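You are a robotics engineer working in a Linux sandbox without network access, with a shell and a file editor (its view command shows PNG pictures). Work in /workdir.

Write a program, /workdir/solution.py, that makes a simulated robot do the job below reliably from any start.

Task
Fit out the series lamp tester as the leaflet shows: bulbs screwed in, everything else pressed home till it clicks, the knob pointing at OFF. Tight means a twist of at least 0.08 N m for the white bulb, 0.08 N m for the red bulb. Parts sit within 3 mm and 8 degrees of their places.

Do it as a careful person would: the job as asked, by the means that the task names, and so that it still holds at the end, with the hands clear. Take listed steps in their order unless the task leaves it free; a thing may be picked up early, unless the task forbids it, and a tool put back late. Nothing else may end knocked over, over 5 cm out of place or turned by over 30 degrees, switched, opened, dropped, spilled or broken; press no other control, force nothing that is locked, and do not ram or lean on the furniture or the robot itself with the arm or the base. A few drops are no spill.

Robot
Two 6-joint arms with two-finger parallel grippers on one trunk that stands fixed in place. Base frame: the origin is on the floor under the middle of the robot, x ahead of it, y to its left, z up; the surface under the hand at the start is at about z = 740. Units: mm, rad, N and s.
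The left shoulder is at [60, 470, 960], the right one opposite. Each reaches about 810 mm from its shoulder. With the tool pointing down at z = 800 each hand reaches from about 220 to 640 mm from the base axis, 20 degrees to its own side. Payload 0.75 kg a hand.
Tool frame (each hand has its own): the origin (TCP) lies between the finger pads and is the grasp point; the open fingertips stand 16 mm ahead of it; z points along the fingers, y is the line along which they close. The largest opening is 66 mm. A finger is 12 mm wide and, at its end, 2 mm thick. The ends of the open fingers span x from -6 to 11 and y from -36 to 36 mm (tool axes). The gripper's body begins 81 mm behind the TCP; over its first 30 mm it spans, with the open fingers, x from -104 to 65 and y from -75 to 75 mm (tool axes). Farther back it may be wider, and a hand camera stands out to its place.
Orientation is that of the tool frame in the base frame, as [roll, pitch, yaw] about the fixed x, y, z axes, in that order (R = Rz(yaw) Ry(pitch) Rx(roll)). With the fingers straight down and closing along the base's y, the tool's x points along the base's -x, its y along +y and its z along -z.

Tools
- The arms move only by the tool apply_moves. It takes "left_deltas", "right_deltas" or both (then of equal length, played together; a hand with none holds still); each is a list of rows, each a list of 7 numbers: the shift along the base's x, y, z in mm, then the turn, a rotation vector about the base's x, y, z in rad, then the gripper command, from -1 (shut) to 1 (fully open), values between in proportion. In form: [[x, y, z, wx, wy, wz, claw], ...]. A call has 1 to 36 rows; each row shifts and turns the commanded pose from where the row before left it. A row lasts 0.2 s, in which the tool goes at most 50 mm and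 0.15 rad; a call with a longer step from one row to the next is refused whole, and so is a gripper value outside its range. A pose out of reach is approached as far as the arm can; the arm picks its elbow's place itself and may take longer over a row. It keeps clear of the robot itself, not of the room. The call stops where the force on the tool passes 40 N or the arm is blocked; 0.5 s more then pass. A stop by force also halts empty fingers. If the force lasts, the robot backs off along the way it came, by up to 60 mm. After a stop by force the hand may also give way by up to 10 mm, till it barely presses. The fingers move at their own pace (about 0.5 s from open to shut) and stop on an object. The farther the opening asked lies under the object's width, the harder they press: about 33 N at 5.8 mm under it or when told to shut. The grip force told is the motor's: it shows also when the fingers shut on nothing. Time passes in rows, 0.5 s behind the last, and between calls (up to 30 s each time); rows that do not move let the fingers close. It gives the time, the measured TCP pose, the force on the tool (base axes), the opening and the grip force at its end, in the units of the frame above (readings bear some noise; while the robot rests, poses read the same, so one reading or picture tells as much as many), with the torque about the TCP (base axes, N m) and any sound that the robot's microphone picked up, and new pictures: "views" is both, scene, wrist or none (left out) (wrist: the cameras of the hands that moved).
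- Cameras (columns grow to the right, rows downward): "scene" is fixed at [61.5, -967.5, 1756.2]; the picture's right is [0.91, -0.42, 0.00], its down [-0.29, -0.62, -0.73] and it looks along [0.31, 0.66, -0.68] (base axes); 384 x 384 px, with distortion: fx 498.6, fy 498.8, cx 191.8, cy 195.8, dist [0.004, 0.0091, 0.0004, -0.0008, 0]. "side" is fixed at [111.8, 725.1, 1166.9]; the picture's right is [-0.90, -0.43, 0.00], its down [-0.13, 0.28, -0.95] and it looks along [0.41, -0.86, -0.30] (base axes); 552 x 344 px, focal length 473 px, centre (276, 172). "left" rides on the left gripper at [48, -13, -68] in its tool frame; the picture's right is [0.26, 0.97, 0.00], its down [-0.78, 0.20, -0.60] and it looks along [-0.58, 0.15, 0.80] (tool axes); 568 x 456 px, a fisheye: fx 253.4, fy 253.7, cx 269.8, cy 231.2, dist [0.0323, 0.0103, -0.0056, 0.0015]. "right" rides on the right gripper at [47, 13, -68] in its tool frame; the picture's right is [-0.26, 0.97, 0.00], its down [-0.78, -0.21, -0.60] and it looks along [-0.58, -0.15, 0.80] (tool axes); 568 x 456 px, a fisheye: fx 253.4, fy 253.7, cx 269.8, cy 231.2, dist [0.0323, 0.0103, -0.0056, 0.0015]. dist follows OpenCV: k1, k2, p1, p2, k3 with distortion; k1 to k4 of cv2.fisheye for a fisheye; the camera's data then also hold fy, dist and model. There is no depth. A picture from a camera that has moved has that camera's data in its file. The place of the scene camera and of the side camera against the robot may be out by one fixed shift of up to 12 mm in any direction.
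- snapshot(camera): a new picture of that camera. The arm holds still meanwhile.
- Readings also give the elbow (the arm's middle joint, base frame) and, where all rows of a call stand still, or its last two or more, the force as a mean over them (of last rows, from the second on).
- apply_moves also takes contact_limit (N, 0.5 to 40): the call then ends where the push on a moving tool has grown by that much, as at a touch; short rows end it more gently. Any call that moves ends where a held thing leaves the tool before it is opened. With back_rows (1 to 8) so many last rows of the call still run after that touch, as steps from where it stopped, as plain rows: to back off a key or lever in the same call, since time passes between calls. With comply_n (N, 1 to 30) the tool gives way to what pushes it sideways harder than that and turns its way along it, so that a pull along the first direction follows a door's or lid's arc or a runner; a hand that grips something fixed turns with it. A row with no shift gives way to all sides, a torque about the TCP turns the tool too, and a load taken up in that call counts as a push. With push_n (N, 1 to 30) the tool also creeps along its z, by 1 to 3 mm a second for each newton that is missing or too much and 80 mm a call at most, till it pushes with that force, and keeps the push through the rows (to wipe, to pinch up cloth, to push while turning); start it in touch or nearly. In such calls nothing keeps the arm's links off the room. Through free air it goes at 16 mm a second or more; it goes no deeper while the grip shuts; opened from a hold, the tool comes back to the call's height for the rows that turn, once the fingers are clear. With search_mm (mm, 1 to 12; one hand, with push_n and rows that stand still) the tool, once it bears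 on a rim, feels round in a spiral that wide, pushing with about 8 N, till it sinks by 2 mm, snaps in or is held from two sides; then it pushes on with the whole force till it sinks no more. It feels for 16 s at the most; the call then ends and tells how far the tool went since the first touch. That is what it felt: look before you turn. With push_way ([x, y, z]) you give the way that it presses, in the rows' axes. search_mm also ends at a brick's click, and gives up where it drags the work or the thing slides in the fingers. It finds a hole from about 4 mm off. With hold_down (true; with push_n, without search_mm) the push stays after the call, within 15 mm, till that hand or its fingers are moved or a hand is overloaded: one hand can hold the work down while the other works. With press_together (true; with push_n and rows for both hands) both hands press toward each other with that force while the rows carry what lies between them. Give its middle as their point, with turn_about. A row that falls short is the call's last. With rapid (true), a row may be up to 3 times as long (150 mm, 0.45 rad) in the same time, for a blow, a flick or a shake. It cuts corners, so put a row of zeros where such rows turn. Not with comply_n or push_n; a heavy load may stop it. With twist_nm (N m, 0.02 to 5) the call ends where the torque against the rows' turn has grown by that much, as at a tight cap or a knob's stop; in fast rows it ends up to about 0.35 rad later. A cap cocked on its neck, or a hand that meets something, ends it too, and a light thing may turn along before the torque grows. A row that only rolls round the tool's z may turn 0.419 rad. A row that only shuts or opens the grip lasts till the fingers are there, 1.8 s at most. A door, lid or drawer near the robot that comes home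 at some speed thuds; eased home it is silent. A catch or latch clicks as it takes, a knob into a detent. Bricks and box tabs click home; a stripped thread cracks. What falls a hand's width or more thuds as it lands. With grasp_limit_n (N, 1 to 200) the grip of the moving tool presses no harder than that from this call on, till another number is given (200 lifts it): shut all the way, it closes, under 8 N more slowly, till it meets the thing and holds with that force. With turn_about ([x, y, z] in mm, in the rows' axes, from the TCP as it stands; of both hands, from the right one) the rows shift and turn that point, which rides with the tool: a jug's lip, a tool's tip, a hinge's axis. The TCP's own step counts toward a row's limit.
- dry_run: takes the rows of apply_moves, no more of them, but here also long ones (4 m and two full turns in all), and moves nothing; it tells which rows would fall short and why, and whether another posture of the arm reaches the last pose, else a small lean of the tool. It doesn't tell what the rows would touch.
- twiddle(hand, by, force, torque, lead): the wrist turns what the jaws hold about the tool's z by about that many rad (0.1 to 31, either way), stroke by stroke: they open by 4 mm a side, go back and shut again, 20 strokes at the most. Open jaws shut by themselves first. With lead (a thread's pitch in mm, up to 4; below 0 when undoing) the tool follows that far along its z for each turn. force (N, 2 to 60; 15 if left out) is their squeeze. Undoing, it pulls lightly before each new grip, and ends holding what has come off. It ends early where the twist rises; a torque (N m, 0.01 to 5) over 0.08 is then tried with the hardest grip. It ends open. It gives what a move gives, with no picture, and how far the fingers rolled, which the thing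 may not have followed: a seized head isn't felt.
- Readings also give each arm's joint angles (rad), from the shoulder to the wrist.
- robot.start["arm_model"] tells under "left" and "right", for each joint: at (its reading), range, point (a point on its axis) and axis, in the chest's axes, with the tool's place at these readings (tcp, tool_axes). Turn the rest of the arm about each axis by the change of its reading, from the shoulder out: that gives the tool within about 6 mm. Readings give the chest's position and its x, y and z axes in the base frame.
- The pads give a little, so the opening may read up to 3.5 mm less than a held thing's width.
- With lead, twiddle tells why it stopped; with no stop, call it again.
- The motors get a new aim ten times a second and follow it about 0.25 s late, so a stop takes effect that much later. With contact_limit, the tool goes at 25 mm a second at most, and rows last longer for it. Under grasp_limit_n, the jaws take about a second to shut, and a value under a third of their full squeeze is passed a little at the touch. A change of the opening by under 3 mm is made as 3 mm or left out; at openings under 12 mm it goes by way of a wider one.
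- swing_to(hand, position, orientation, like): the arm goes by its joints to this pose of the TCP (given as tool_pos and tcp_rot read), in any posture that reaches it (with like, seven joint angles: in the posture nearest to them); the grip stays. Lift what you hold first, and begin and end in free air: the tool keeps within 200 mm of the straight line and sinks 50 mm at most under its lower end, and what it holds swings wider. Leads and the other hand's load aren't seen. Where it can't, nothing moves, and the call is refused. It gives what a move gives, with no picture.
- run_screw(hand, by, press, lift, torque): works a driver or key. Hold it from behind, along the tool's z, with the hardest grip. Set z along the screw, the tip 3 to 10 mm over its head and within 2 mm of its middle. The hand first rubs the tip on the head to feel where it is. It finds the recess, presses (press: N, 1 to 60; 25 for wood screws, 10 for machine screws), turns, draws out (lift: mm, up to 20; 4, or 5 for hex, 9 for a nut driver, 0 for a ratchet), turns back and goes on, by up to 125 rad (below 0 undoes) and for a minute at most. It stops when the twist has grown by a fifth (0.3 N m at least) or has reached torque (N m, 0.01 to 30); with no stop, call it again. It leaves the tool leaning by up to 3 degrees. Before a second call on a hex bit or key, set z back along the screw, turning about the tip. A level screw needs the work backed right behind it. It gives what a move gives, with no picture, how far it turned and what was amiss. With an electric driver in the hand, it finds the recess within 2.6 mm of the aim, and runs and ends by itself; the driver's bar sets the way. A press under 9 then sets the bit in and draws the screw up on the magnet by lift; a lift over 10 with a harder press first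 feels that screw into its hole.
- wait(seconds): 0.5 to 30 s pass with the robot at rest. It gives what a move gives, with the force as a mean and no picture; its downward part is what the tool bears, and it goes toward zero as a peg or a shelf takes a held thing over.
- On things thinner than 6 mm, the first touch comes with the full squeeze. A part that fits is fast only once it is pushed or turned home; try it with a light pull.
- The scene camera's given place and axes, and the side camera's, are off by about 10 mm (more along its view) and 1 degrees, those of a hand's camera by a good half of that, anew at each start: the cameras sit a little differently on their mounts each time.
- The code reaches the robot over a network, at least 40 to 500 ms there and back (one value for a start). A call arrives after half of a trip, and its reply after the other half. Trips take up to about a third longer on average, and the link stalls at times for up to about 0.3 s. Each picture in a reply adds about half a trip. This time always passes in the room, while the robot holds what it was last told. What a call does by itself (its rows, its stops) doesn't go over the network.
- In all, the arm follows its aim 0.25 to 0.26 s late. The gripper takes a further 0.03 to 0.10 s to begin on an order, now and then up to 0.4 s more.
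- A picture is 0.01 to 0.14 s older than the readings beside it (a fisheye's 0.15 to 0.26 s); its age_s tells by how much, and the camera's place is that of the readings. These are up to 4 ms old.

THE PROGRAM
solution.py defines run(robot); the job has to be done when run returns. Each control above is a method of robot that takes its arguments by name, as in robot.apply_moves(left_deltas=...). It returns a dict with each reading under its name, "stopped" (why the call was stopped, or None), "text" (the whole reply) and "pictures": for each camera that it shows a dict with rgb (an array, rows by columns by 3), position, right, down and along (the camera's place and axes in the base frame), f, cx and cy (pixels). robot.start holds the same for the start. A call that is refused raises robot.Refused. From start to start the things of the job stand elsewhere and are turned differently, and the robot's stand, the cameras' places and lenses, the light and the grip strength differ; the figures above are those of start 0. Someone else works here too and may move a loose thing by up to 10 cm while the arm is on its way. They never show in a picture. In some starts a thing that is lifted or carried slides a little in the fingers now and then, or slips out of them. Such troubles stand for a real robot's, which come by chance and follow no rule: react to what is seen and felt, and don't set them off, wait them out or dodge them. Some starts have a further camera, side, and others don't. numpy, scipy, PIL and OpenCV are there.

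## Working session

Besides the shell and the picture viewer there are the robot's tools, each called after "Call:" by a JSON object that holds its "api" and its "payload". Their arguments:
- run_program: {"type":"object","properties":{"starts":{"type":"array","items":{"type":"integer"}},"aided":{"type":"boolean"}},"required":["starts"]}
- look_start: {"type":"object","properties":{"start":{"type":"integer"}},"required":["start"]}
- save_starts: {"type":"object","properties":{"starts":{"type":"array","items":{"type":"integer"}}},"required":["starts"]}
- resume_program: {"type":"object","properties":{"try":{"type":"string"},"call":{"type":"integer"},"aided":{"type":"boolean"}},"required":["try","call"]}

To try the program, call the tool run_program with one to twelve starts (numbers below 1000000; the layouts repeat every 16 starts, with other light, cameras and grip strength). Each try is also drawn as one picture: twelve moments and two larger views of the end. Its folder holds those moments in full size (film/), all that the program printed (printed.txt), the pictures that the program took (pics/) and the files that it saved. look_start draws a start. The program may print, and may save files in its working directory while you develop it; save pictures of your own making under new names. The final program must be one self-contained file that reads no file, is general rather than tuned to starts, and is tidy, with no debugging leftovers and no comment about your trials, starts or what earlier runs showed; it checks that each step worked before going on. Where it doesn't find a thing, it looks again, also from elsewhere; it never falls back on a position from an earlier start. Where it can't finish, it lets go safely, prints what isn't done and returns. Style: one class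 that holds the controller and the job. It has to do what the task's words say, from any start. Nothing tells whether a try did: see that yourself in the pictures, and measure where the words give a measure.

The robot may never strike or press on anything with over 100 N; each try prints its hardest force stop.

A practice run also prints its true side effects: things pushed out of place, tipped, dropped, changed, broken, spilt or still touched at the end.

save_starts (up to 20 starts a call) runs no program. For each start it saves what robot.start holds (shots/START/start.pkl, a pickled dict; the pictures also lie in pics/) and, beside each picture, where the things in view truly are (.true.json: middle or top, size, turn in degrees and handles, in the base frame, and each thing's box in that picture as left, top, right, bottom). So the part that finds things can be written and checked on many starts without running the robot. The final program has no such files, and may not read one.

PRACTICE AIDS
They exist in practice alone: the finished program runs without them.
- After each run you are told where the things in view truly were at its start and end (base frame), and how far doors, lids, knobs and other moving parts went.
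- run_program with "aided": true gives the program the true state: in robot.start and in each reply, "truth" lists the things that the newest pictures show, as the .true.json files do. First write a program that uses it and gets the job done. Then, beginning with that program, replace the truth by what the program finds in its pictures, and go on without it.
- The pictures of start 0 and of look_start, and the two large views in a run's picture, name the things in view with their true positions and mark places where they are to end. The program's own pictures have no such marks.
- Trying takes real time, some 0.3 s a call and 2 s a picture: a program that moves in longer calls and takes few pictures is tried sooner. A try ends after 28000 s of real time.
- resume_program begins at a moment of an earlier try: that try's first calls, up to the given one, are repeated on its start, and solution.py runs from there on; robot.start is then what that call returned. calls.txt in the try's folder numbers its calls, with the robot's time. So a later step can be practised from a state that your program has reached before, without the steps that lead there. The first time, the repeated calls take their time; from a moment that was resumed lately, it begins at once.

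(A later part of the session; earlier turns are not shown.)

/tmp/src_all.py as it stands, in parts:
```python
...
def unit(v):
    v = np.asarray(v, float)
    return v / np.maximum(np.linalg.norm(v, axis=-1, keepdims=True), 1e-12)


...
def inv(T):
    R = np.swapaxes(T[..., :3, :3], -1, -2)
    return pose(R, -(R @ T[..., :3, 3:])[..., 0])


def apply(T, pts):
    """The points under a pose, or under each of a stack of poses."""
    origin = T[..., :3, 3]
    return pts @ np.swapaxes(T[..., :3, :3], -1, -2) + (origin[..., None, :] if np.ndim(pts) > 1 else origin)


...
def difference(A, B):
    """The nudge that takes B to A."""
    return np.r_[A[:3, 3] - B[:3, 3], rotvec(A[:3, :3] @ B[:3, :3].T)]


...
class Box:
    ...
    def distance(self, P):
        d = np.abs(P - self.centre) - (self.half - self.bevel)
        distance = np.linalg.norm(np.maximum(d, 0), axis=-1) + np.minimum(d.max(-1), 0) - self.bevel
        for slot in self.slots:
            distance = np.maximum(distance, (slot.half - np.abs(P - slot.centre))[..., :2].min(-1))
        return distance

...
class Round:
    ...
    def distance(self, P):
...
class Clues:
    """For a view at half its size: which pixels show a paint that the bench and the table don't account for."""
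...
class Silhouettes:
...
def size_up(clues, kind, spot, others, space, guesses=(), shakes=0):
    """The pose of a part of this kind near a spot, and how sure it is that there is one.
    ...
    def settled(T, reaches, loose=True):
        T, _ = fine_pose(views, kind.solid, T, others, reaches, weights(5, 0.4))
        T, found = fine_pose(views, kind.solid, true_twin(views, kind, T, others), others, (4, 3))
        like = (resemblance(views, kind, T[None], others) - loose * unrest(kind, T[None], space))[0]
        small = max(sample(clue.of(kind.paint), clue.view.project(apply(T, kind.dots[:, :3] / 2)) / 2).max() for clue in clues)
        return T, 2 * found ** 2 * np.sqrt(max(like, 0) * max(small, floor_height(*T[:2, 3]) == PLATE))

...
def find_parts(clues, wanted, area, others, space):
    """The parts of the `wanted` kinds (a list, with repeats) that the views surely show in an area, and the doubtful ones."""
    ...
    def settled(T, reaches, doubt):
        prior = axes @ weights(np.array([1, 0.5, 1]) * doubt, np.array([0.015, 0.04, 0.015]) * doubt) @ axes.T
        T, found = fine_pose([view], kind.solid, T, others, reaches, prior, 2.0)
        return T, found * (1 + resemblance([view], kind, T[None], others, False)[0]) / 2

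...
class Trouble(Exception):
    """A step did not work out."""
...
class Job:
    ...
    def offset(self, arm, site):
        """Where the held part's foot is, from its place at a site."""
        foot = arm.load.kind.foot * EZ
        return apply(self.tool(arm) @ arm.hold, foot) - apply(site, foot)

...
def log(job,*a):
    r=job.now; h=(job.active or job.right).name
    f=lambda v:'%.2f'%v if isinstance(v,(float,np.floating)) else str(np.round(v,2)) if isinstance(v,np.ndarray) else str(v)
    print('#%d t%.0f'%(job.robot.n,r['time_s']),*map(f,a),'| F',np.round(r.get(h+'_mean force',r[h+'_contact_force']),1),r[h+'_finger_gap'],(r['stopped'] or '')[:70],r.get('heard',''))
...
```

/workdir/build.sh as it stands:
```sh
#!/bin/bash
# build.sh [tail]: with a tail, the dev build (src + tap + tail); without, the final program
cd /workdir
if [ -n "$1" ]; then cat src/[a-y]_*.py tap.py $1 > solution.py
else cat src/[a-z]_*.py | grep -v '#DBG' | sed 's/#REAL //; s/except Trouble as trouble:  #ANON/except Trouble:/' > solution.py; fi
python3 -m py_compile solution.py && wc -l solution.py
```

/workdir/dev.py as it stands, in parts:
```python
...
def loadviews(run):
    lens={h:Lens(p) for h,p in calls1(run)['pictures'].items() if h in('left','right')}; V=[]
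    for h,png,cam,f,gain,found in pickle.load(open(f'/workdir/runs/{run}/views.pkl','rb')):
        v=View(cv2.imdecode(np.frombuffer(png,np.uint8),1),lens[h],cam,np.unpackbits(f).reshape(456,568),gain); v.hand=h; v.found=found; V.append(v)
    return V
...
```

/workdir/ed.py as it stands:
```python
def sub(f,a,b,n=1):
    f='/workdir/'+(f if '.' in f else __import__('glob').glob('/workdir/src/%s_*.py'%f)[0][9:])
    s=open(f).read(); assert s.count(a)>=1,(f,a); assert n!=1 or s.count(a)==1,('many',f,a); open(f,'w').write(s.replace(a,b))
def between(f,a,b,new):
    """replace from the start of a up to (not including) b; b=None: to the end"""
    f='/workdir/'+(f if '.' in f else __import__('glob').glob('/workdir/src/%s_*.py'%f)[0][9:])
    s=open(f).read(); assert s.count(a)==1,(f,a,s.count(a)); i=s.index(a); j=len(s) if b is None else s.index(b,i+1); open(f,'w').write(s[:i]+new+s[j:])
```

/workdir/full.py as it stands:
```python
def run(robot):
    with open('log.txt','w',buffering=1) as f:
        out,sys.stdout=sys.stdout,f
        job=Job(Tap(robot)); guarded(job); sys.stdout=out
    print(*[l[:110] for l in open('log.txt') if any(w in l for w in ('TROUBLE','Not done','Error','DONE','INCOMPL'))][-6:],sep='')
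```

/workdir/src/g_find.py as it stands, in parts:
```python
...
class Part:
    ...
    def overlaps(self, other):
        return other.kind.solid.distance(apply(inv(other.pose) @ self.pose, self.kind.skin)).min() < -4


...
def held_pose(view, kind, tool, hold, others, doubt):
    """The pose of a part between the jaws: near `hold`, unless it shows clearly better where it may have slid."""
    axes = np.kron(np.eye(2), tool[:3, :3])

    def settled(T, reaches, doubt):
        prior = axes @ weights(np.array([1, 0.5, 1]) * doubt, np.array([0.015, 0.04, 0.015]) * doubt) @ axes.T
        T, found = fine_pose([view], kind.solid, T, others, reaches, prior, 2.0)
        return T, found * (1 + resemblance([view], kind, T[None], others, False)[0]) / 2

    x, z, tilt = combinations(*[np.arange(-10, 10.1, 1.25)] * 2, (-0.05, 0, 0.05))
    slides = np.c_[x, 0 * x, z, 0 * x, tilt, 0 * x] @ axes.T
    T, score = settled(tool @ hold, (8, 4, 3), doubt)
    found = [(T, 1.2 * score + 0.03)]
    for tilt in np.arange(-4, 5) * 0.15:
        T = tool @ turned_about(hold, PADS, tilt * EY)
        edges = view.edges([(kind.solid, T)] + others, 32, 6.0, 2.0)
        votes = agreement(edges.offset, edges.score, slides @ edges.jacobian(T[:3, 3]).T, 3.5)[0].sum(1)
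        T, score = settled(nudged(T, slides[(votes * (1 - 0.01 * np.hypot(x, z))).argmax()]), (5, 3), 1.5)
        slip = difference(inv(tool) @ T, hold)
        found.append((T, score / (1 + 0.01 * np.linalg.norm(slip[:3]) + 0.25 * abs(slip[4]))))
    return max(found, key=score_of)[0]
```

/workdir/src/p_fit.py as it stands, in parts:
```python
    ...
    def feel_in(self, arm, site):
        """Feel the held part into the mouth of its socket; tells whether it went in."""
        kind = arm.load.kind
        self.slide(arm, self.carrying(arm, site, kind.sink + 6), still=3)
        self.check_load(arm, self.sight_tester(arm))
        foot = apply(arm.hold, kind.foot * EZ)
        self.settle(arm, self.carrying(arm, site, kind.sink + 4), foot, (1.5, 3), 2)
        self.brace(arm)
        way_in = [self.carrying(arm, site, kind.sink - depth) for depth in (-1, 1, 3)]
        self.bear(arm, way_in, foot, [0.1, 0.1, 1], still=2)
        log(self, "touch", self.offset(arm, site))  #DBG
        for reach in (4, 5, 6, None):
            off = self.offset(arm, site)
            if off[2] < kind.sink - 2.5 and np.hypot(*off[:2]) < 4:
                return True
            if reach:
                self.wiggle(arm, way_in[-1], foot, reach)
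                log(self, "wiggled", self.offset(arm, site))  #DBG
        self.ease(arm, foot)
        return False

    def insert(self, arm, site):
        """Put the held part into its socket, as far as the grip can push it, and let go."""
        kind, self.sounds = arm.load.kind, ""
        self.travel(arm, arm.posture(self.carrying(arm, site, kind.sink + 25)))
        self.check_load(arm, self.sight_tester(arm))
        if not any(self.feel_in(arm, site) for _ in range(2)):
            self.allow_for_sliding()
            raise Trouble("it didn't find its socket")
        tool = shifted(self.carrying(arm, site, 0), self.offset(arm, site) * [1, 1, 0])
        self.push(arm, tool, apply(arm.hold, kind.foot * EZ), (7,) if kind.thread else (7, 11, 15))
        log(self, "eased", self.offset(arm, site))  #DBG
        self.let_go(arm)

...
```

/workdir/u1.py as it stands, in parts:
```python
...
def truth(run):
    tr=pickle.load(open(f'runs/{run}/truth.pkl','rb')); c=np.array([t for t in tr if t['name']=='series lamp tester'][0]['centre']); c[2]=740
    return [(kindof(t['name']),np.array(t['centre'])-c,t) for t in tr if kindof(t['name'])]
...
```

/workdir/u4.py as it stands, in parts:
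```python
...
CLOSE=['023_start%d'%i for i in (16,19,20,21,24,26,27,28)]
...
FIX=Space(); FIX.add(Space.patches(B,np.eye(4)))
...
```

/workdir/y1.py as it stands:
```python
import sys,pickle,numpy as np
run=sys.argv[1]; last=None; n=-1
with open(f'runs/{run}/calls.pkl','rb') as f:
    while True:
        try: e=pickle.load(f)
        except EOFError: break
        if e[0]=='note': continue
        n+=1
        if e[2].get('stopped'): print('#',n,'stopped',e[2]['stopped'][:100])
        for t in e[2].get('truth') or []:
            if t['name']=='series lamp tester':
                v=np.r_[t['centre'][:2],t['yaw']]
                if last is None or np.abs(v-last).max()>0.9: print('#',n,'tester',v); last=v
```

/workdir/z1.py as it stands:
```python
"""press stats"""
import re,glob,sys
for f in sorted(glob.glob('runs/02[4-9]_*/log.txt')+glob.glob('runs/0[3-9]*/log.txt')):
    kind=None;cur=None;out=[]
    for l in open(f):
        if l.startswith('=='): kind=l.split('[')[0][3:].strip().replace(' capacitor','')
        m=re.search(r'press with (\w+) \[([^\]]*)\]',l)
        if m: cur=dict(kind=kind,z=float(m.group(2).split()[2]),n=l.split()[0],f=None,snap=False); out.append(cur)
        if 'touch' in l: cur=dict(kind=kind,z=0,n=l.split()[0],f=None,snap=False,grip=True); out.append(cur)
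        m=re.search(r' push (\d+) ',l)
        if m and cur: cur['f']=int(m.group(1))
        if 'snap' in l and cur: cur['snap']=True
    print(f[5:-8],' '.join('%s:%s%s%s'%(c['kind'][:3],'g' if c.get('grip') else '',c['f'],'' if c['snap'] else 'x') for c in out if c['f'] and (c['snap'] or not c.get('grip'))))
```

```bash
cd /workdir; python3 - <<'E'
from ed import *
sub('g','''    T, score = settled(tool @ hold, (8, 4, 3), doubt)
    found = [(T, 1.2 * score + 0.03)]
''','''    found = [settled(tool @ hold, reaches, doubt) for reaches in ((8, 4, 3), (20, 10, 5, 3))]
    found = [(T, 1.2 * score + bonus) for (T, score), bonus in zip(found, (0.03, 0.02))]
''')
sub('g','''        slip = difference(inv(tool) @ T, hold)
        found.append((T, score / (1 + 0.01 * np.linalg.norm(slip[:3]) + 0.25 * abs(slip[4]))))
''','''        slip = difference(T, tool @ hold)
        unseen = abs(slip[:3] @ unit(T[:3, 3] - view.eye))
        found.append((T, (score > 0.2) * score / (1 + 0.01 * np.linalg.norm(slip[:3]) + 0.03 * unseen + 0.25 * np.linalg.norm(slip[3:]))))
''')
sub('p','''        log(self, "eased", self.offset(arm, site))  #DBG
''','''        off = self.offset(arm, site)
        log(self, "eased", off)  #DBG
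        if "snap" not in self.sounds and (np.hypot(*off[:2]) > 5 or off[2] < -2.8):
            raise Trouble("it went past its socket")
''')
E
cat u8.py; grep -n "bench()" *.py | head; sed -n 1,25p u2.py
```

```text
from u4 import *
import time
for run in (SURV+CLOSE)[int(sys.argv[1])::2]:
    t0=time.process_time(); C=[Clues(v,B) for v in loadviews(run)]
    wanted=[k for k in K.values() for _ in k.sockets]
    parts,doubt=find_parts(C,wanted,((-300,260),(-520,520)),SC,FIX); s=judge(run,parts); tr=truth(run); n=0; L=''; seen=[]
    names=[p.kind.name for p in parts]
    for p in doubt:
        if names.count(p.kind.name)<len(p.kind.sockets) and not any(p.overlaps(q) for q in parts+seen):
            d,k,c=min((np.linalg.norm(c-p.middle),k,tuple(c)) for k,c,t in tr); seen.append(p)
            if d<28 and K[k].paint==p.kind.paint and all(np.linalg.norm(mid(q.kind,q.pose)-c)>15 for q in parts): names.append(k); L+=' +%s'%k[:5]
            else: L+=' -%s'%p.kind.name[:5]
    print(run[-2:],re.sub(r'\[.*?\]','',s) if (re:=__import__('re')) else '','|',L,'| left',12-len(names),'%.0fs'%(time.process_time()-t0),flush=True)
t10.py:4:B=bench(); L=Lens(S[0][2]); names='CREAM CASE BOARD WOOD RED BLACK CHINA YELLOW BLUE GREEN GREY BRASS STEEL SLOT ORANGE TABLE MAT SHELL'.split()
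t11.py:10:G=pose(rot_z(-0.006),[0,0,47])@pose(None,[-3,2,0]); Ts=[G@T for T in Ts]; B=bench(); out=[];t=time.time()
t13.py:2:B=bench()
t17.py:2:B=bench(); np.set_printoptions(precision=0)
t18.py:3:B=bench(); K=kinds()
t21.py:2:B=bench(); K=kinds(); SC=[(B,np.eye(4))]
t9.py:4:B=bench(); L=Lens(S[0][2]); o=[]
u2.py:7:B=bench(); SC=[(B,np.eye(4))]
y4.py:8:            T,_=fine_pose([v],K,p[1],[(bench(),np.eye(4))])
from u1 import *
def crop(v,c,r,n=150):
    d=c-v.eye; R=frame(d,np.cross(d,EZ)); a=np.linspace(-r,r,n); X,Y=np.meshgrid(a,a)
    uv=v.project(c+X[...,None]*R[:,0]+Y[...,None]*R[:,1]).astype(np.float32)
    im=cv2.remap(np.float32(v.image/64),uv,None,cv2.INTER_CUBIC)
    return (255*(np.clip(im,0,255)/255)**0.7).astype(np.uint8)[...,::-1],uv
B=bench(); SC=[(B,np.eye(4))]
def show_case(run,c,paint,n=4,r=45,C=None):
    C=C or [Clues(v,B) for v in loadviews(run)]; ims=[]
    W=witnesses(C,np.array(c,float),n)
    for w in W:
        im,uv=crop(w.view,np.array(c,float),r); m=cv2.remap(w.of(paint),uv/2,None,cv2.INTER_LINEAR)
        ims+=[im,np.uint8(np.repeat((m[...,None]+1)*127,3,2))]
    return ims+[np.zeros((150,150,3),np.uint8)]*(2*n-len(ims))
if __name__=='__main__':
    ims=[]
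    for s,c,p in ((3,(71,-331,15),BAKELITE),(3,(-103,-372,14),BAKELITE),(4,(81,-307,28),BAKELITE),(5,(-115,-334,20),CHINA),(8,(-135,-324,15),BAKELITE),(10,(-100,-225,30),BAKELITE),(11,(95,-331,15),BAKELITE),(12,(125,-367,9),BAKELITE)):
        ims+=show_case(SURV[s],c,p)
    mon(ims,'v/a.png',8,1)
```

```bash
cd /workdir; sed -i 's/^B=bench(); SC=\[(B,np.eye(4))\]/B=Solid(tester().pieces+job_board().pieces); SC=[(tester(),np.eye(4)),(job_board(),np.eye(4))]/' u2.py; (OMP_NUM_THREADS=1 timeout 560 python3 u8.py 0 > /tmp/u80 2>&1 & OMP_NUM_THREADS=1 timeout 560 python3 u8.py 1 > /tmp/u81 2>&1; wait); cat /tmp/u80 /tmp/u81 | cut -c1-220
```

```text
t0 MISS yellow capacitor /90 |  +yello | left 0 11s
t2  |  | left 0 12s
t4 fuse off 9,-40/64 |  | left 0 11s
t6  |  | left 0 12s
t8  |  | left 0 12s
10  |  | left 0 12s
12  |  | left 0 12s
14 fuse off 4,-23/38 |  | left 0 11s
16  |  | left 0 12s
20 fuse off 8,-46/64 |  | left 0 10s
24 link off 15,-56/119; knob off 3,146/25 |  | left 0 11s
27  |  | left 0 11s
t1  |  | left 0 11s
t3 lens off 3,-123/139 |  | left 0 12s
t5 MISS knob /23; FALSE knob  |  | left 0 12s
t7  |  | left 0 13s
t9  |  | left 0 12s
11  |  | left 0 11s
13  |  | left 0 13s
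15  |  | left 0 11s
19 MISS knob /21; lens off 3,-125/139; FALSE knob  |  | left 0 11s
21  |  | left 0 11s
26  |  | left 0 11s
28 MISS red bulb /78 |  +red b | left 0 12s
```

```bash
cd /workdir; cat > c6.py <<'E'
from u4 import *
for run in [r for r in SURV+CLOSE if r.endswith(('t5','19'))]:
    C=[Clues(v,B) for v in loadviews(run)]; wanted=[k for k in K.values() for _ in k.sockets]
    parts,doubt=find_parts(C,wanted,((-300,260),(-520,520)),SC,FIX)
    print(run,[(k,np.round(c),t) for k,c,t in truth(run) if k in('knob','link')]); print([(p.kind.name,p.middle.round()) for p in parts if p.kind.paint==BAKELITE],[(p.kind.name,p.middle.round()) for p in doubt if p.kind.paint==BAKELITE][:5])
    C=[Clues(v,B) for v in loadviews(run)]
    c=[c for k,c,t in truth(run) if k=='knob'][0]; f=[p.middle for p in parts if p.kind.name=='knob'][0]
    print(size_up(C,K['knob'],c,SC,FIX)[1],size_up(C,K['knob'],f,SC,FIX)[1])
E
python3 c6.py | sed 's/array//g'
```

```text
021_start5 [('link', ([  51., -260.,   15.]), {'name': 'black shorting link', 'centre': [561.0, -325.0, 755.0], 'size': [33.0, 13.0, 38.0], 'yaw': -106.0, 'tilt': 90, 'foot_top_z': [749.0, 762.0]}), ('link', ([-133., -273.,   13.]), {'name': 'black shorting link', 'centre': [377.0, -338.0, 753.0], 'size': [33.0, 13.0, 38.0], 'yaw': -10.0, 'tilt': 93, 'foot_top_z': [740.0, 766.0]}), ('link', ([ -38., -282.,   15.]), {'name': 'black shorting link', 'centre': [472.0, -347.0, 755.0], 'size': [33.0, 13.0, 38.0], 'yaw': 0.0, 'tilt': 90, 'foot_top_z': [749.0, 762.0]}), ('knob', ([ -60., -371.,   14.]), {'name': 'regulator knob', 'centre': [450.0, -436.0, 754.0], 'size': [32.0, 31.0, 19.0], 'yaw': 148.0, 'tilt': 23, 'foot_top_z': [737.0, 772.0]})]
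[('link', ([  44., -258.,   14.])), ('link', ([ -38., -289.,   15.])), ('link', ([-134., -280.,   12.])), ('knob', ([ -39., -289.,   14.]))] []
0.21309438858381965 0.23646285698004438
023_start19 [('link', ([  71., -332.,   15.]), {'name': 'black shorting link', 'centre': [581.0, -247.0, 755.0], 'size': [33.0, 13.0, 38.0], 'yaw': 87.0, 'tilt': 90, 'foot_top_z': [749.0, 762.0]}), ('link', ([ 140., -292.,   11.]), {'name': 'black shorting link', 'centre': [650.0, -207.0, 751.0], 'size': [33.0, 13.0, 38.0], 'yaw': 11.0, 'tilt': 90, 'foot_top_z': [740.0, 762.0]}), ('link', ([-123., -256.,   15.]), {'name': 'black shorting link', 'centre': [387.0, -171.0, 755.0], 'size': [33.0, 13.0, 38.0], 'yaw': -2.0, 'tilt': 90, 'foot_top_z': [749.0, 762.0]}), ('knob', ([-103., -372.,   14.]), {'name': 'regulator knob', 'centre': [407.0, -287.0, 754.0], 'size': [32.0, 31.0, 19.0], 'yaw': 97.0, 'tilt': 21, 'foot_top_z': [739.0, 770.0]})]
[('link', ([-123., -263.,   16.])), ('link', ([ 142., -299.,   10.])), ('link', ([  78., -332.,   15.])), ('knob', ([-124., -262.,   15.]))] []
0.16576250644789273 0.17895194297490946
```

```bash
cd /workdir; python3 - <<'E'
from ed import *
sub('g','''        return other.kind.solid.distance(apply(inv(other.pose) @ self.pose, self.kind.skin)).min() < -4''',
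'''        points = np.r_[self.kind.skin, self.kind.skin / 3]
        return other.kind.solid.distance(apply(inv(other.pose) @ self.pose, points)).min() < -4''')
E
python3 c6.py | sed 's/array//g' | grep -v '^02'; ./build.sh full.py; cp -r src src_bak10
```

```text
[('link', ([  44., -258.,   14.])), ('link', ([ -38., -289.,   15.])), ('link', ([-134., -280.,   12.])), ('knob', ([ -60., -373.,   13.]))] []
0.21309438858381965 0.22208893490174927
[('link', ([-123., -263.,   16.])), ('link', ([ 142., -299.,   10.])), ('link', ([  78., -332.,   15.]))] [('knob', ([-104., -371.,   12.])), ('knob', ([ 160., -175.,   15.])), ('knob', ([ 163., -115.,   11.])), ('knob', ([  30., -449.,   20.])), ('knob', ([-142., -457.,   12.]))]
2415 solution.py
Traceback (most recent call last):
  File "/workdir/c6.py", line 7, in <module>
    c=[c for k,c,t in truth(run) if k=='knob'][0]; f=[p.middle for p in parts if p.kind.name=='knob'][0]
                                                     ~~~~~~~~~~~~~~~~~~~~~~~~~~~~~~~~~~~~~~~~~~~~~~~~^^^
IndexError: list index out of range
```

Call:
{"api": "run_program", "payload": {"starts": [44,45,46,47,18,58,59,43], "aided": true}}

```text
start 44: the program ran to its end; ended at 1778 s after 803 calls; force stops 0; side effects: none; picture: runs/026_start44/film.png
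truly, at the start (base frame, mm): white bulb middle [585.0, 360.0, 786.0], turned -90.0 degrees; red bulb middle [521.0, 452.0, 769.0], turned -165.0 degrees; china fuse carrier middle [418.0, -236.0, 757.0], turned -90.0 degrees; china fuse carrier middle [579.0, -208.0, 760.0], turned -57.0 degrees; yellow test capacitor middle [360.0, 507.0, 752.0], turned -146.0 degrees; blue test capacitor middle [351.0, 422.0, 755.0], turned -176.0 degrees; green test capacitor middle [277.0, 402.0, 758.0], turned 146.0 degrees; black shorting link middle [524.0, -120.0, 755.0], turned 51.0 degrees; black shorting link middle [635.0, -232.0, 749.0], turned 18.0 degrees; black shorting link middle [389.0, -127.0, 755.0], turned 45.0 degrees; regulator knob middle [485.0, -170.0, 758.0], turned -90.0 degrees; orange neon lens middle [630.0, -178.0, 757.0], turned 110.0 degrees; series lamp tester middle [510.0, 135.0, 782.0], turned -90.0 degrees; tester job board middle [510.0, 135.0, 753.0], turned -90.0 degrees
truly, at the end (base frame, mm): white bulb middle [559.0, 252.0, 831.0], turned 119.0 degrees; red bulb middle [561.0, 177.0, 831.0], turned 72.0 degrees; china fuse carrier middle [562.0, 22.0, 810.0], turned 91.0 degrees; china fuse carrier middle [560.0, 92.0, 810.0], turned 91.0 degrees; yellow test capacitor middle [462.0, 260.0, 815.0], turned 69.0 degrees; blue test capacitor middle [463.0, 210.0, 815.0], turned -101.0 degrees; green test capacitor middle [464.0, 155.0, 815.0], turned 117.0 degrees; black shorting link middle [463.0, 90.0, 810.0], turned 91.0 degrees; black shorting link middle [428.0, 90.0, 810.0], turned 91.0 degrees; black shorting link middle [498.0, 91.0, 810.0], turned 92.0 degrees; regulator knob middle [456.0, 17.0, 802.0], turned -90.0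 degrees; orange neon lens middle [513.0, 133.0, 801.0], turned 63.0 degrees; blue work t-shirt middle [477.0, -362.0, 784.0], its own corners (two of the hem, then the upper outer ends) [[383.0, -370.0, 743.0], [487.0, -344.0, 742.0], [396.0, -487.0, 752.0], [409.0, -303.0, 741.0]], the middle of its top edge [586.0, -394.0, 744.0], 12% lying open; dark running coil middle [465.0, -570.0, 774.0], turned 0.0 degrees
#544 t1181 TROUBLE it didn't find its socket | F [ 0.8 -1.6 -0.8] 28.4  
DONE MB 297 cpu 96 t 1778.2

start 45: the program ran to its end; ended at 1414 s after 674 calls; force stops 0; side effects: none; picture: runs/026_start45/film.png
truly, at the start (base frame, mm): white bulb middle [585.0, 310.0, 786.0], turned -90.0 degrees; red bulb middle [615.0, 361.0, 768.0], turned -107.0 degrees; china fuse carrier middle [647.0, -158.0, 758.0], turned 0.0 degrees; china fuse carrier middle [395.0, -176.0, 760.0], turned 177.0 degrees; yellow test capacitor middle [316.0, 215.0, 752.0], turned 22.0 degrees; blue test capacitor middle [431.0, 337.0, 764.0], turned -109.0 degrees; green test capacitor middle [401.0, 412.0, 766.0], turned -30.0 degrees; black shorting link middle [559.0, -177.0, 755.0], turned 2.0 degrees; black shorting link middle [534.0, -252.0, 755.0], turned 157.0 degrees; black shorting link middle [485.0, -176.0, 755.0], turned -100.0 degrees; regulator knob middle [477.0, -266.0, 758.0], turned 100.0 degrees; orange neon lens middle [427.0, -247.0, 757.0], turned -97.0 degrees; series lamp tester middle [510.0, 85.0, 782.0], turned -90.0 degrees; tester job board middle [510.0, 85.0, 753.0], turned -90.0 degrees; blue work t-shirt middle [477.0, -412.0, 784.0], its own corners (two of the hem, then the upper outer ends) [[383.0, -420.0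, 743.0], [487.0, -394.0, 742.0], [396.0, -537.0, 752.0], [409.0, -353.0, 741.0]], the middle of its top edge [586.0, -444.0, 744.0], 12% lying open
truly, at the end (base frame, mm): white bulb middle [560.0, 201.0, 831.0], turned -90.0 degrees; red bulb middle [561.0, 126.0, 831.0], turned 105.0 degrees; china fuse carrier middle [560.0, -29.0, 810.0], turned 91.0 degrees; china fuse carrier middle [560.0, 41.0, 810.0], turned 91.0 degrees; yellow test capacitor middle [462.0, 211.0, 815.0], turned 164.0 degrees; blue test capacitor middle [463.0, 161.0, 815.0], turned 180.0 degrees; green test capacitor middle [464.0, 106.0, 815.0], turned 83.0 degrees; black shorting link middle [497.0, 41.0, 810.0], turned 91.0 degrees; black shorting link middle [427.0, 40.0, 810.0], turned 89.0 degrees; black shorting link middle [462.0, 41.0, 810.0], turned 91.0 degrees; regulator knob middle [455.0, -33.0, 802.0], turned -90.0 degrees; orange neon lens middle [513.0, 83.0, 801.0], turned -48.0 degrees; blue work t-shirt middle [477.0, -412.0, 784.0], its own corners (two of the hem, then the upper outer ends) [[383.0, -420.0, 743.0], [487.0, -394.0, 742.0], [396.0, -537.0, 752.0], [409.0, -353.0, 741.0]], the middle of its top edge [586.0, -444.0, 744.0], 12% lying open
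#326 t649 TROUBLE it is no longer where it was | F [1.  0.6 1.1] 35.0  
#333 t666 TROUBLE it is no longer where it was | F [-2.7 -2.1  1.1] 35.0  
DONE MB 296 cpu 78 t 1413.6

start 46: the program ran to its end; ended at 1557 s after 718 calls; force stops 2, the hardest at 49 N; side effects: none; picture: runs/026_start46/film.png
truly, at the start (base frame, mm): white bulb middle [567.0, 397.0, 768.0], turned 59.0 degrees; red bulb middle [533.0, 468.0, 768.0], turned 82.0 degrees; china fuse carrier middle [435.0, -87.0, 763.0], turned -180.0 degrees; china fuse carrier middle [633.0, -241.0, 757.0], turned -90.0 degrees; yellow test capacitor middle [323.0, 277.0, 752.0], turned -150.0 degrees; blue test capacitor middle [354.0, 407.0, 755.0], turned 93.0 degrees; green test capacitor middle [404.0, 383.0, 767.0], turned 144.0 degrees; black shorting link middle [522.0, -142.0, 755.0], turned 86.0 degrees; black shorting link middle [438.0, -179.0, 755.0], turned 52.0 degrees; black shorting link middle [376.0, -145.0, 750.0], turned -85.0 degrees; regulator knob middle [500.0, -213.0, 758.0], turned -141.0 degrees; orange neon lens middle [388.0, -201.0, 757.0], turned -34.0 degrees; series lamp tester middle [510.0, 135.0, 782.0], turned -90.0 degrees; tester job board middle [510.0, 135.0, 753.0], turned -90.0 degrees
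truly, at the end (base frame, mm): white bulb middle [563.0, 250.0, 831.0], turned 93.0 degrees; red bulb middle [563.0, 175.0, 831.0], turned -49.0 degrees; china fuse carrier middle [561.0, 90.0, 810.0], turned -90.0 degrees; china fuse carrier middle [561.0, 20.0, 810.0], turned -90.0 degrees; yellow test capacitor middle [466.0, 260.0, 815.0], turned 83.0 degrees; blue test capacitor middle [466.0, 210.0, 815.0], turned 54.0 degrees; green test capacitor middle [466.0, 155.0, 815.0], turned 73.0 degrees; black shorting link middle [464.0, 90.0, 810.0], turned 90.0 degrees; black shorting link middle [499.0, 90.0, 810.0], turned 90.0 degrees; black shorting link middle [429.0, 90.0, 810.0], turned 91.0 degrees; regulator knob middle [456.0, 17.0, 802.0], turned -92.0 degrees; orange neon lens middle [515.0, 132.0, 801.0], turned -94.0 degrees; blue work t-shirt middle [477.0, -362.0, 784.0], its own corners (two of the hem, then the upper outer ends) [[383.0, -370.0, 743.0], [487.0, -344.0, 742.0], [396.0, -487.0, 752.0], [409.0, -303.0, 741.0]], the middle of its top edge [586.0, -394.0, 744.0], 12% lying open; dark running coil middle [465.0, -570.0, 774.0], turned 0.0 degrees; bright starting coil middle [535.0, -570.0, 774.0], turned 0.0 degrees
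#277 t574 TROUBLE out of reach | F [-0.6 -2.3  0.9] 32.0  
DONE MB 297 cpu 95 t 1557.2

start 47: the program ran to its end; ended at 2158 s after 877 calls; force stops 0; side effects: none; picture: runs/026_start47/film.png
truly, at the start (base frame, mm): white bulb middle [585.0, 160.0, 786.0], turned -90.0 degrees; red bulb middle [544.0, 221.0, 768.0], turned -31.0 degrees; china fuse carrier middle [666.0, -296.0, 757.0], turned 17.0 degrees; china fuse carrier middle [527.0, -414.0, 760.0], turned -83.0 degrees; yellow test capacitor middle [315.0, 135.0, 752.0], turned 148.0 degrees; blue test capacitor middle [367.0, 142.0, 760.0], turned 130.0 degrees; green test capacitor middle [332.0, 242.0, 757.0], turned -120.0 degrees; black shorting link middle [457.0, -431.0, 754.0], turned -75.0 degrees; black shorting link middle [364.0, -301.0, 750.0], turned 40.0 degrees; black shorting link middle [509.0, -328.0, 755.0], turned 116.0 degrees; regulator knob middle [416.0, -349.0, 758.0], turned 12.0 degrees; orange neon lens middle [585.0, -330.0, 757.0], turned -23.0 degrees; series lamp tester middle [510.0, -65.0, 782.0], turned -90.0 degrees; tester job board middle [510.0, -65.0, 753.0], turned -90.0 degrees
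truly, at the end (base frame, mm): white bulb middle [561.0, 52.0, 831.0], turned -59.0 degrees; red bulb middle [562.0, -23.0, 831.0], turned 128.0 degrees; china fuse carrier middle [562.0, -178.0, 810.0], turned 90.0 degrees; china fuse carrier middle [561.0, -108.0, 810.0], turned -90.0 degrees; yellow test capacitor middle [464.0, 61.0, 815.0], turned 116.0 degrees; blue test capacitor middle [465.0, 11.0, 815.0], turned 70.0 degrees; green test capacitor middle [465.0, -44.0, 815.0], turned 115.0 degrees; black shorting link middle [428.0, -109.0, 810.0], turned 91.0 degrees; black shorting link middle [498.0, -109.0, 810.0], turned 91.0 degrees; black shorting link middle [463.0, -109.0, 810.0], turned 91.0 degrees; regulator knob middle [456.0, -182.0, 802.0], turned -90.0 degrees; orange neon lens middle [514.0, -67.0, 801.0], turned 114.0 degrees; blue work t-shirt middle [477.0, -560.0, 780.0], its own corners (two of the hem, then the upper outer ends) [[384.0, -570.0, 742.0], [488.0, -544.0, 742.0], [397.0, -687.0, 752.0], [409.0, -503.0, 741.0]], the middle of its top edge [586.0, -593.0, 744.0], 12% lying open
#150 t374 TROUBLE it didn't find its socket | F [ 1.1  0.5 -1. ] 29.6  
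#317 t779 TROUBLE it didn't find its socket | F [-1.  -3.2 -0.2] 31.9  
#512 t1266 TROUBLE it didn't find its socket | F [ 0.2  0.2 -0.4] 33.1  
DONE MB 297 cpu 85 t 2157.8

start 18: the program ran to its end; ended at 1846 s after 821 calls; force stops 0; side effects: none; picture: runs/026_start18/film.png
truly, at the start (base frame, mm): white bulb middle [681.0, 154.0, 759.0], turned -28.0 degrees; red bulb middle [613.0, 267.0, 768.0], turned -144.0 degrees; china fuse carrier middle [651.0, -351.0, 757.0], turned 0.0 degrees; china fuse carrier middle [542.0, -368.0, 763.0], turned -175.0 degrees; yellow test capacitor middle [328.0, 87.0, 752.0], turned 55.0 degrees; blue test capacitor middle [507.0, 160.0, 764.0], turned -59.0 degrees; green test capacitor middle [290.0, 262.0, 758.0], turned 6.0 degrees; black shorting link middle [606.0, -429.0, 754.0], turned 1.0 degrees; black shorting link middle [358.0, -419.0, 746.0], turned 105.0 degrees; black shorting link middle [370.0, -354.0, 751.0], turned 46.0 degrees; regulator knob middle [440.0, -438.0, 754.0], turned -90.0 degrees; orange neon lens middle [526.0, -455.0, 748.0], turned -150.0 degrees; series lamp tester middle [510.0, -65.0, 782.0], turned -90.0 degrees; tester job board middle [510.0, -65.0, 753.0], turned -90.0 degrees; blue work t-shirt middle [477.0, -562.0, 784.0], its own corners (two of the hem, then the upper outer ends) [[383.0, -570.0, 743.0], [487.0, -544.0, 742.0], [396.0, -687.0, 752.0], [409.0, -503.0, 741.0]], the middle of its top edge [586.0, -594.0, 744.0], 12% lying open
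truly, at the end (base frame, mm): white bulb middle [562.0, 52.0, 831.0], turned -80.0 degrees; red bulb middle [562.0, -23.0, 831.0], turned 118.0 degrees; china fuse carrier middle [561.0, -178.0, 810.0], turned -90.0 degrees; china fuse carrier middle [561.0, -108.0, 810.0], turned -90.0 degrees; yellow test capacitor middle [464.0, 61.0, 816.0], turned -19.0 degrees; blue test capacitor middle [465.0, 11.0, 815.0], turned 138.0 degrees; green test capacitor middle [465.0, -44.0, 815.0], turned 99.0 degrees; black shorting link middle [429.0, -109.0, 810.0], turned 90.0 degrees; black shorting link middle [499.0, -109.0, 810.0], turned 90.0 degrees; black shorting link middle [464.0, -109.0, 810.0], turned 90.0 degrees; regulator knob middle [456.0, -182.0, 802.0], turned -91.0 degrees; orange neon lens middle [514.0, -67.0, 801.0], turned -52.0 degrees; blue work t-shirt middle [478.0, -561.0, 781.0], its own corners (two of the hem, then the upper outer ends) [[383.0, -570.0, 743.0], [487.0, -544.0, 742.0], [397.0, -688.0, 752.0], [409.0, -503.0, 741.0]], the middle of its top edge [586.0, -594.0, 744.0], 12% lying open
#86 t191 TROUBLE: put down anyhow | F [ 3.2  1.2 -2.6] 16.8  
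#410 t902 TROUBLE it didn't find its socket | F [-1.8 -0.3 -0.1] 58.7  
#542 t1183 TROUBLE it is no longer where it was | F [-2.   4.9  1. ] 38.0  
DONE MB 295 cpu 82 t 1846.2

start 58: the program ran to its end; ended at 1825 s after 794 calls; force stops 0; side effects: none; picture: runs/026_start58/film.png
truly, at the start (base frame, mm): white bulb middle [690.0, 140.0, 760.0], turned 120.0 degrees; red bulb middle [585.0, 240.0, 786.0], turned -90.0 degrees; china fuse carrier middle [461.0, -427.0, 760.0], turned -90.0 degrees; china fuse carrier middle [578.0, -434.0, 758.0], turned -90.0 degrees; yellow test capacitor middle [468.0, 175.0, 761.0], turned 24.0 degrees; blue test capacitor middle [359.0, 127.0, 755.0], turned 71.0 degrees; green test capacitor middle [337.0, 241.0, 757.0], turned -54.0 degrees; black shorting link middle [362.0, -337.0, 746.0], turned 162.0 degrees; black shorting link middle [514.0, -291.0, 770.0], turned 98.0 degrees; black shorting link middle [410.0, -290.0, 770.0], turned -90.0 degrees; regulator knob middle [485.0, -370.0, 758.0], turned -90.0 degrees; orange neon lens middle [540.0, -346.0, 757.0], turned -142.0 degrees; series lamp tester middle [510.0, -65.0, 782.0], turned -90.0 degrees; tester job board middle [510.0, -65.0, 753.0], turned -90.0 degrees
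truly, at the end (base frame, mm): white bulb middle [560.0, 51.0, 831.0], turned 30.0 degrees; red bulb middle [561.0, -24.0, 831.0], turned 174.0 degrees; china fuse carrier middle [560.0, -179.0, 810.0], turned -89.0 degrees; china fuse carrier middle [559.0, -109.0, 811.0], turned -89.0 degrees; yellow test capacitor middle [463.0, 60.0, 815.0], turned 69.0 degrees; blue test capacitor middle [463.0, 10.0, 815.0], turned 73.0 degrees; green test capacitor middle [464.0, -45.0, 815.0], turned 161.0 degrees; black shorting link middle [427.0, -110.0, 810.0], turned 90.0 degrees; black shorting link middle [462.0, -110.0, 810.0], turned 90.0 degrees; black shorting link middle [497.0, -110.0, 810.0], turned -89.0 degrees; regulator knob middle [455.0, -183.0, 802.0], turned -87.0 degrees; orange neon lens middle [513.0, -67.0, 801.0], turned 51.0 degrees; blue work t-shirt middle [477.0, -562.0, 784.0], its own corners (two of the hem, then the upper outer ends) [[384.0, -570.0, 743.0], [487.0, -544.0, 742.0], [396.0, -687.0, 752.0], [409.0, -503.0, 741.0]], the middle of its top edge [586.0, -593.0, 744.0], 12% lying open
#673 t1532 TROUBLE the tester is not where it was | F [ 1.  -0.5  1. ] 43.7  
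DONE MB 297 cpu 81 t 1825.3

start 59: the program ran to its end; ended at 1836 s after 832 calls; force stops 0; side effects: none; picture: runs/026_start59/film.png
truly, at the start (base frame, mm): white bulb middle [574.0, 332.0, 768.0], turned 177.0 degrees; red bulb middle [749.0, 302.0, 760.0], turned 106.0 degrees; china fuse carrier middle [630.0, -140.0, 768.0], turned -90.0 degrees; china fuse carrier middle [473.0, -165.0, 774.0], turned 115.0 degrees; yellow test capacitor middle [368.0, 448.0, 753.0], turned -36.0 degrees; blue test capacitor middle [486.0, 330.0, 764.0], turned -107.0 degrees; green test capacitor middle [324.0, 482.0, 758.0], turned -10.0 degrees; black shorting link middle [453.0, -257.0, 755.0], turned 7.0 degrees; black shorting link middle [655.0, -246.0, 755.0], turned 87.0 degrees; black shorting link middle [445.0, -182.0, 755.0], turned 24.0 degrees; regulator knob middle [583.0, -248.0, 758.0], turned -40.0 degrees; orange neon lens middle [638.0, -286.0, 748.0], turned 165.0 degrees; series lamp tester middle [560.0, 85.0, 782.0], turned -90.0 degrees; tester job board middle [560.0, 85.0, 753.0], turned -90.0 degrees; yellow duster middle [622.0, 606.0, 764.0], its own corners [[674.0, 573.0, 741.0], [706.0, 673.0, 747.0], [615.0, 686.0, 770.0], [549.0, 461.0, 749.0]], 21% lying open
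truly, at the end (base frame, mm): white bulb middle [612.0, 199.0, 831.0], turned -25.0 degrees; red bulb middle [612.0, 124.0, 831.0], turned 70.0 degrees; china fuse carrier middle [610.0, 39.0, 810.0], turned -90.0 degrees; china fuse carrier middle [610.0, -31.0, 810.0], turned -90.0 degrees; yellow test capacitor middle [515.0, 209.0, 815.0], turned 53.0 degrees; blue test capacitor middle [515.0, 159.0, 815.0], turned 65.0 degrees; green test capacitor middle [515.0, 104.0, 815.0], turned 81.0 degrees; black shorting link middle [548.0, 39.0, 810.0], turned 90.0 degrees; black shorting link middle [478.0, 39.0, 810.0], turned 89.0 degrees; black shorting link middle [513.0, 39.0, 810.0], turned 90.0 degrees; regulator knob middle [505.0, -34.0, 802.0], turned -87.0 degrees; orange neon lens middle [564.0, 81.0, 801.0], turned 31.0 degrees; blue work t-shirt middle [527.0, -412.0, 784.0], its own corners (two of the hem, then the upper outer ends) [[433.0, -420.0, 743.0], [537.0, -394.0, 742.0], [446.0, -537.0, 752.0], [459.0, -353.0, 741.0]], the middle of its top edge [636.0, -444.0, 744.0], 12% lying open
#298 t641 TROUBLE the fingers did not close on it | F [1.3 1.2 0.3] 51.3  
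DONE MB 282 cpu 100 t 1835.5

start 43: the program ran to its end; ended at 2097 s after 829 calls; force stops 0; side effects: none; picture: runs/026_start43/film.png
truly, at the start (base frame, mm): white bulb middle [574.0, 332.0, 768.0], turned 177.0 degrees; red bulb middle [749.0, 302.0, 760.0], turned 106.0 degrees; china fuse carrier middle [630.0, -140.0, 768.0], turned -90.0 degrees; china fuse carrier middle [473.0, -165.0, 774.0], turned 115.0 degrees; yellow test capacitor middle [368.0, 448.0, 753.0], turned -36.0 degrees; blue test capacitor middle [486.0, 330.0, 764.0], turned -107.0 degrees; green test capacitor middle [324.0, 482.0, 758.0], turned -10.0 degrees; black shorting link middle [453.0, -257.0, 755.0], turned 7.0 degrees; black shorting link middle [655.0, -246.0, 755.0], turned 87.0 degrees; black shorting link middle [445.0, -182.0, 755.0], turned 24.0 degrees; regulator knob middle [583.0, -248.0, 758.0], turned -40.0 degrees; orange neon lens middle [638.0, -286.0, 748.0], turned 165.0 degrees; series lamp tester middle [560.0, 85.0, 782.0], turned -90.0 degrees; tester job board middle [560.0, 85.0, 753.0], turned -90.0 degrees; blue work t-shirt middle [527.0, -412.0, 784.0], its own corners (two of the hem, then the upper outer ends) [[433.0, -420.0, 743.0], [537.0, -394.0, 742.0], [446.0, -537.0, 752.0], [459.0, -353.0, 741.0]], the middle of its top edge [636.0, -444.0, 744.0], 12% lying open
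truly, at the end (base frame, mm): white bulb middle [611.0, 200.0, 831.0], turned -19.0 degrees; red bulb middle [611.0, 125.0, 831.0], turned 89.0 degrees; china fuse carrier middle [610.0, 40.0, 810.0], turned -90.0 degrees; china fuse carrier middle [611.0, -30.0, 810.0], turned -90.0 degrees; yellow test capacitor middle [514.0, 209.0, 815.0], turned 21.0 degrees; blue test capacitor middle [514.0, 159.0, 815.0], turned 59.0 degrees; green test capacitor middle [514.0, 104.0, 816.0], turned 78.0 degrees; black shorting link middle [548.0, 39.0, 810.0], turned 91.0 degrees; black shorting link middle [478.0, 39.0, 810.0], turned 90.0 degrees; black shorting link middle [513.0, 39.0, 810.0], turned 90.0 degrees; regulator knob middle [505.0, -34.0, 802.0], turned -86.0 degrees; orange neon lens middle [564.0, 81.0, 801.0], turned 38.0 degrees; blue work t-shirt middle [527.0, -412.0, 784.0], its own corners (two of the hem, then the upper outer ends) [[433.0, -420.0, 743.0], [537.0, -394.0, 742.0], [446.0, -537.0, 752.0], [459.0, -353.0, 741.0]], the middle of its top edge [636.0, -444.0, 744.0], 12% lying open
#299 t755 TROUBLE the fingers did not close on it | F [-0.9 -0.2  3.2] 49.1  
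DONE MB 285 cpu 100 t 2096.3
```

```bash
cd /workdir; diff -rq src src_bak10; python3 z1.py | tail -8; for r in 44 45 46 47 18 58 59 43; do echo $r $(grep -A0 'confirm' runs/026_start$r/log.txt | grep yaw | sed -E 's/.*confirm (\[[^]]*\]).*yaw ([^)]*)\).*/\1 \2/'); done; grep -n 'stopped in' runs/026_start46/log.txt | grep -v turned | cut -c1-200 | head
```

```text
026_start18 len:18 kno:22 lin:18 lin:18 lin:18 fus:18 fus:18 gre:18 blu:18 yel:10
026_start43 len:14 kno:g15 lin:18 lin:18 lin:18 fus:18 fus:18 gre:10 blu:18 yel:18
026_start44 len:14 kno:18 lin:g15 lin:18 lin:18 fus:18 fus:18 gre:14 blu:14 yel:18
026_start45 len:14 kno:g15 lin:18 lin:g15 lin:g15 fus:18 fus:18 gre:22 blu:14 yel:g15
026_start46 len:g15 kno:g15 lin:18 lin:g15 lin:18 fus:18 fus:18 gre:g11 blu:14 yel:18
026_start47 len:14 kno:22 lin:22 lin:g15 lin:18 fus:18 fus:18 gre:18 blu:18 yel:14
026_start58 len:g15 kno:18 lin:18 lin:18 lin:18 fus:14 fus:18 gre:18 blu:18 yel:18
026_start59 len:g15 kno:18 lin:18 lin:18 lin:18 fus:22 fus:18 gre:18 blu:g15 yel:18
44 [0.42 0.67 2.42 0.51] 1/0
45 [0.16 0.73 1.23 2.18] -2/0
46 [0.86 0.84 2.89 3.46] -3/-2
47 [0.7 0.72 3.39 0.24] -0/0
18 [0.74 0.53 4.09 0.37] -0/-1
58 [0.29 0.85 2.56 1.89] 2/3
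59 [0.11 0.71 0.26 5.68] 6/3
43 [ 0.87 -0.23 3.73 2.55] 3/3
108:#282 t586 set down [-190.   -220.      7.54] [ 2.61 -5.37 33.2 ] | F [-2.7 -3.3  6.9] 32.0 stopped in row 2 (right hand): the force on the tool passed its limit  
```

```bash
cd /workdir; (for r in 44 45 46 47; do python3 rp.py 026_start$r; done > /tmp/rp0 2>&1 & for r in 18 58 59 43; do python3 rp.py 026_start$r; done > /tmp/rp1 2>&1; wait); cat /tmp/rp0 /tmp/rp1 | tail -12; python3 y1.py 026_start46 | tail -12 | cut -c1-200
```

```text
026_start44 803
026_start45 674
026_start46 718
026_start47 877
026_start18 821
026_start58 794
026_start59 832
026_start43 829
# 0 tester [510. 135. -90.]
# 281 stopped stopped in row 6 (right hand): the force on the tool passed its limit at 46 N (the readings are from
# 282 stopped stopped in row 2 (right hand): the force on the tool passed its limit at 49 N (the readings are from
# 521 tester [511. 135. -90.]
# 533 tester [510. 135. -90.]
# 574 tester [511. 135. -90.]
# 624 stopped stopped in row 3 (left hand): the torque grew by the amount asked; the commanded pose is now the mea
# 698 stopped stopped in row 4 (left hand): the torque grew by the amount asked; the commanded pose is now the mea
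```

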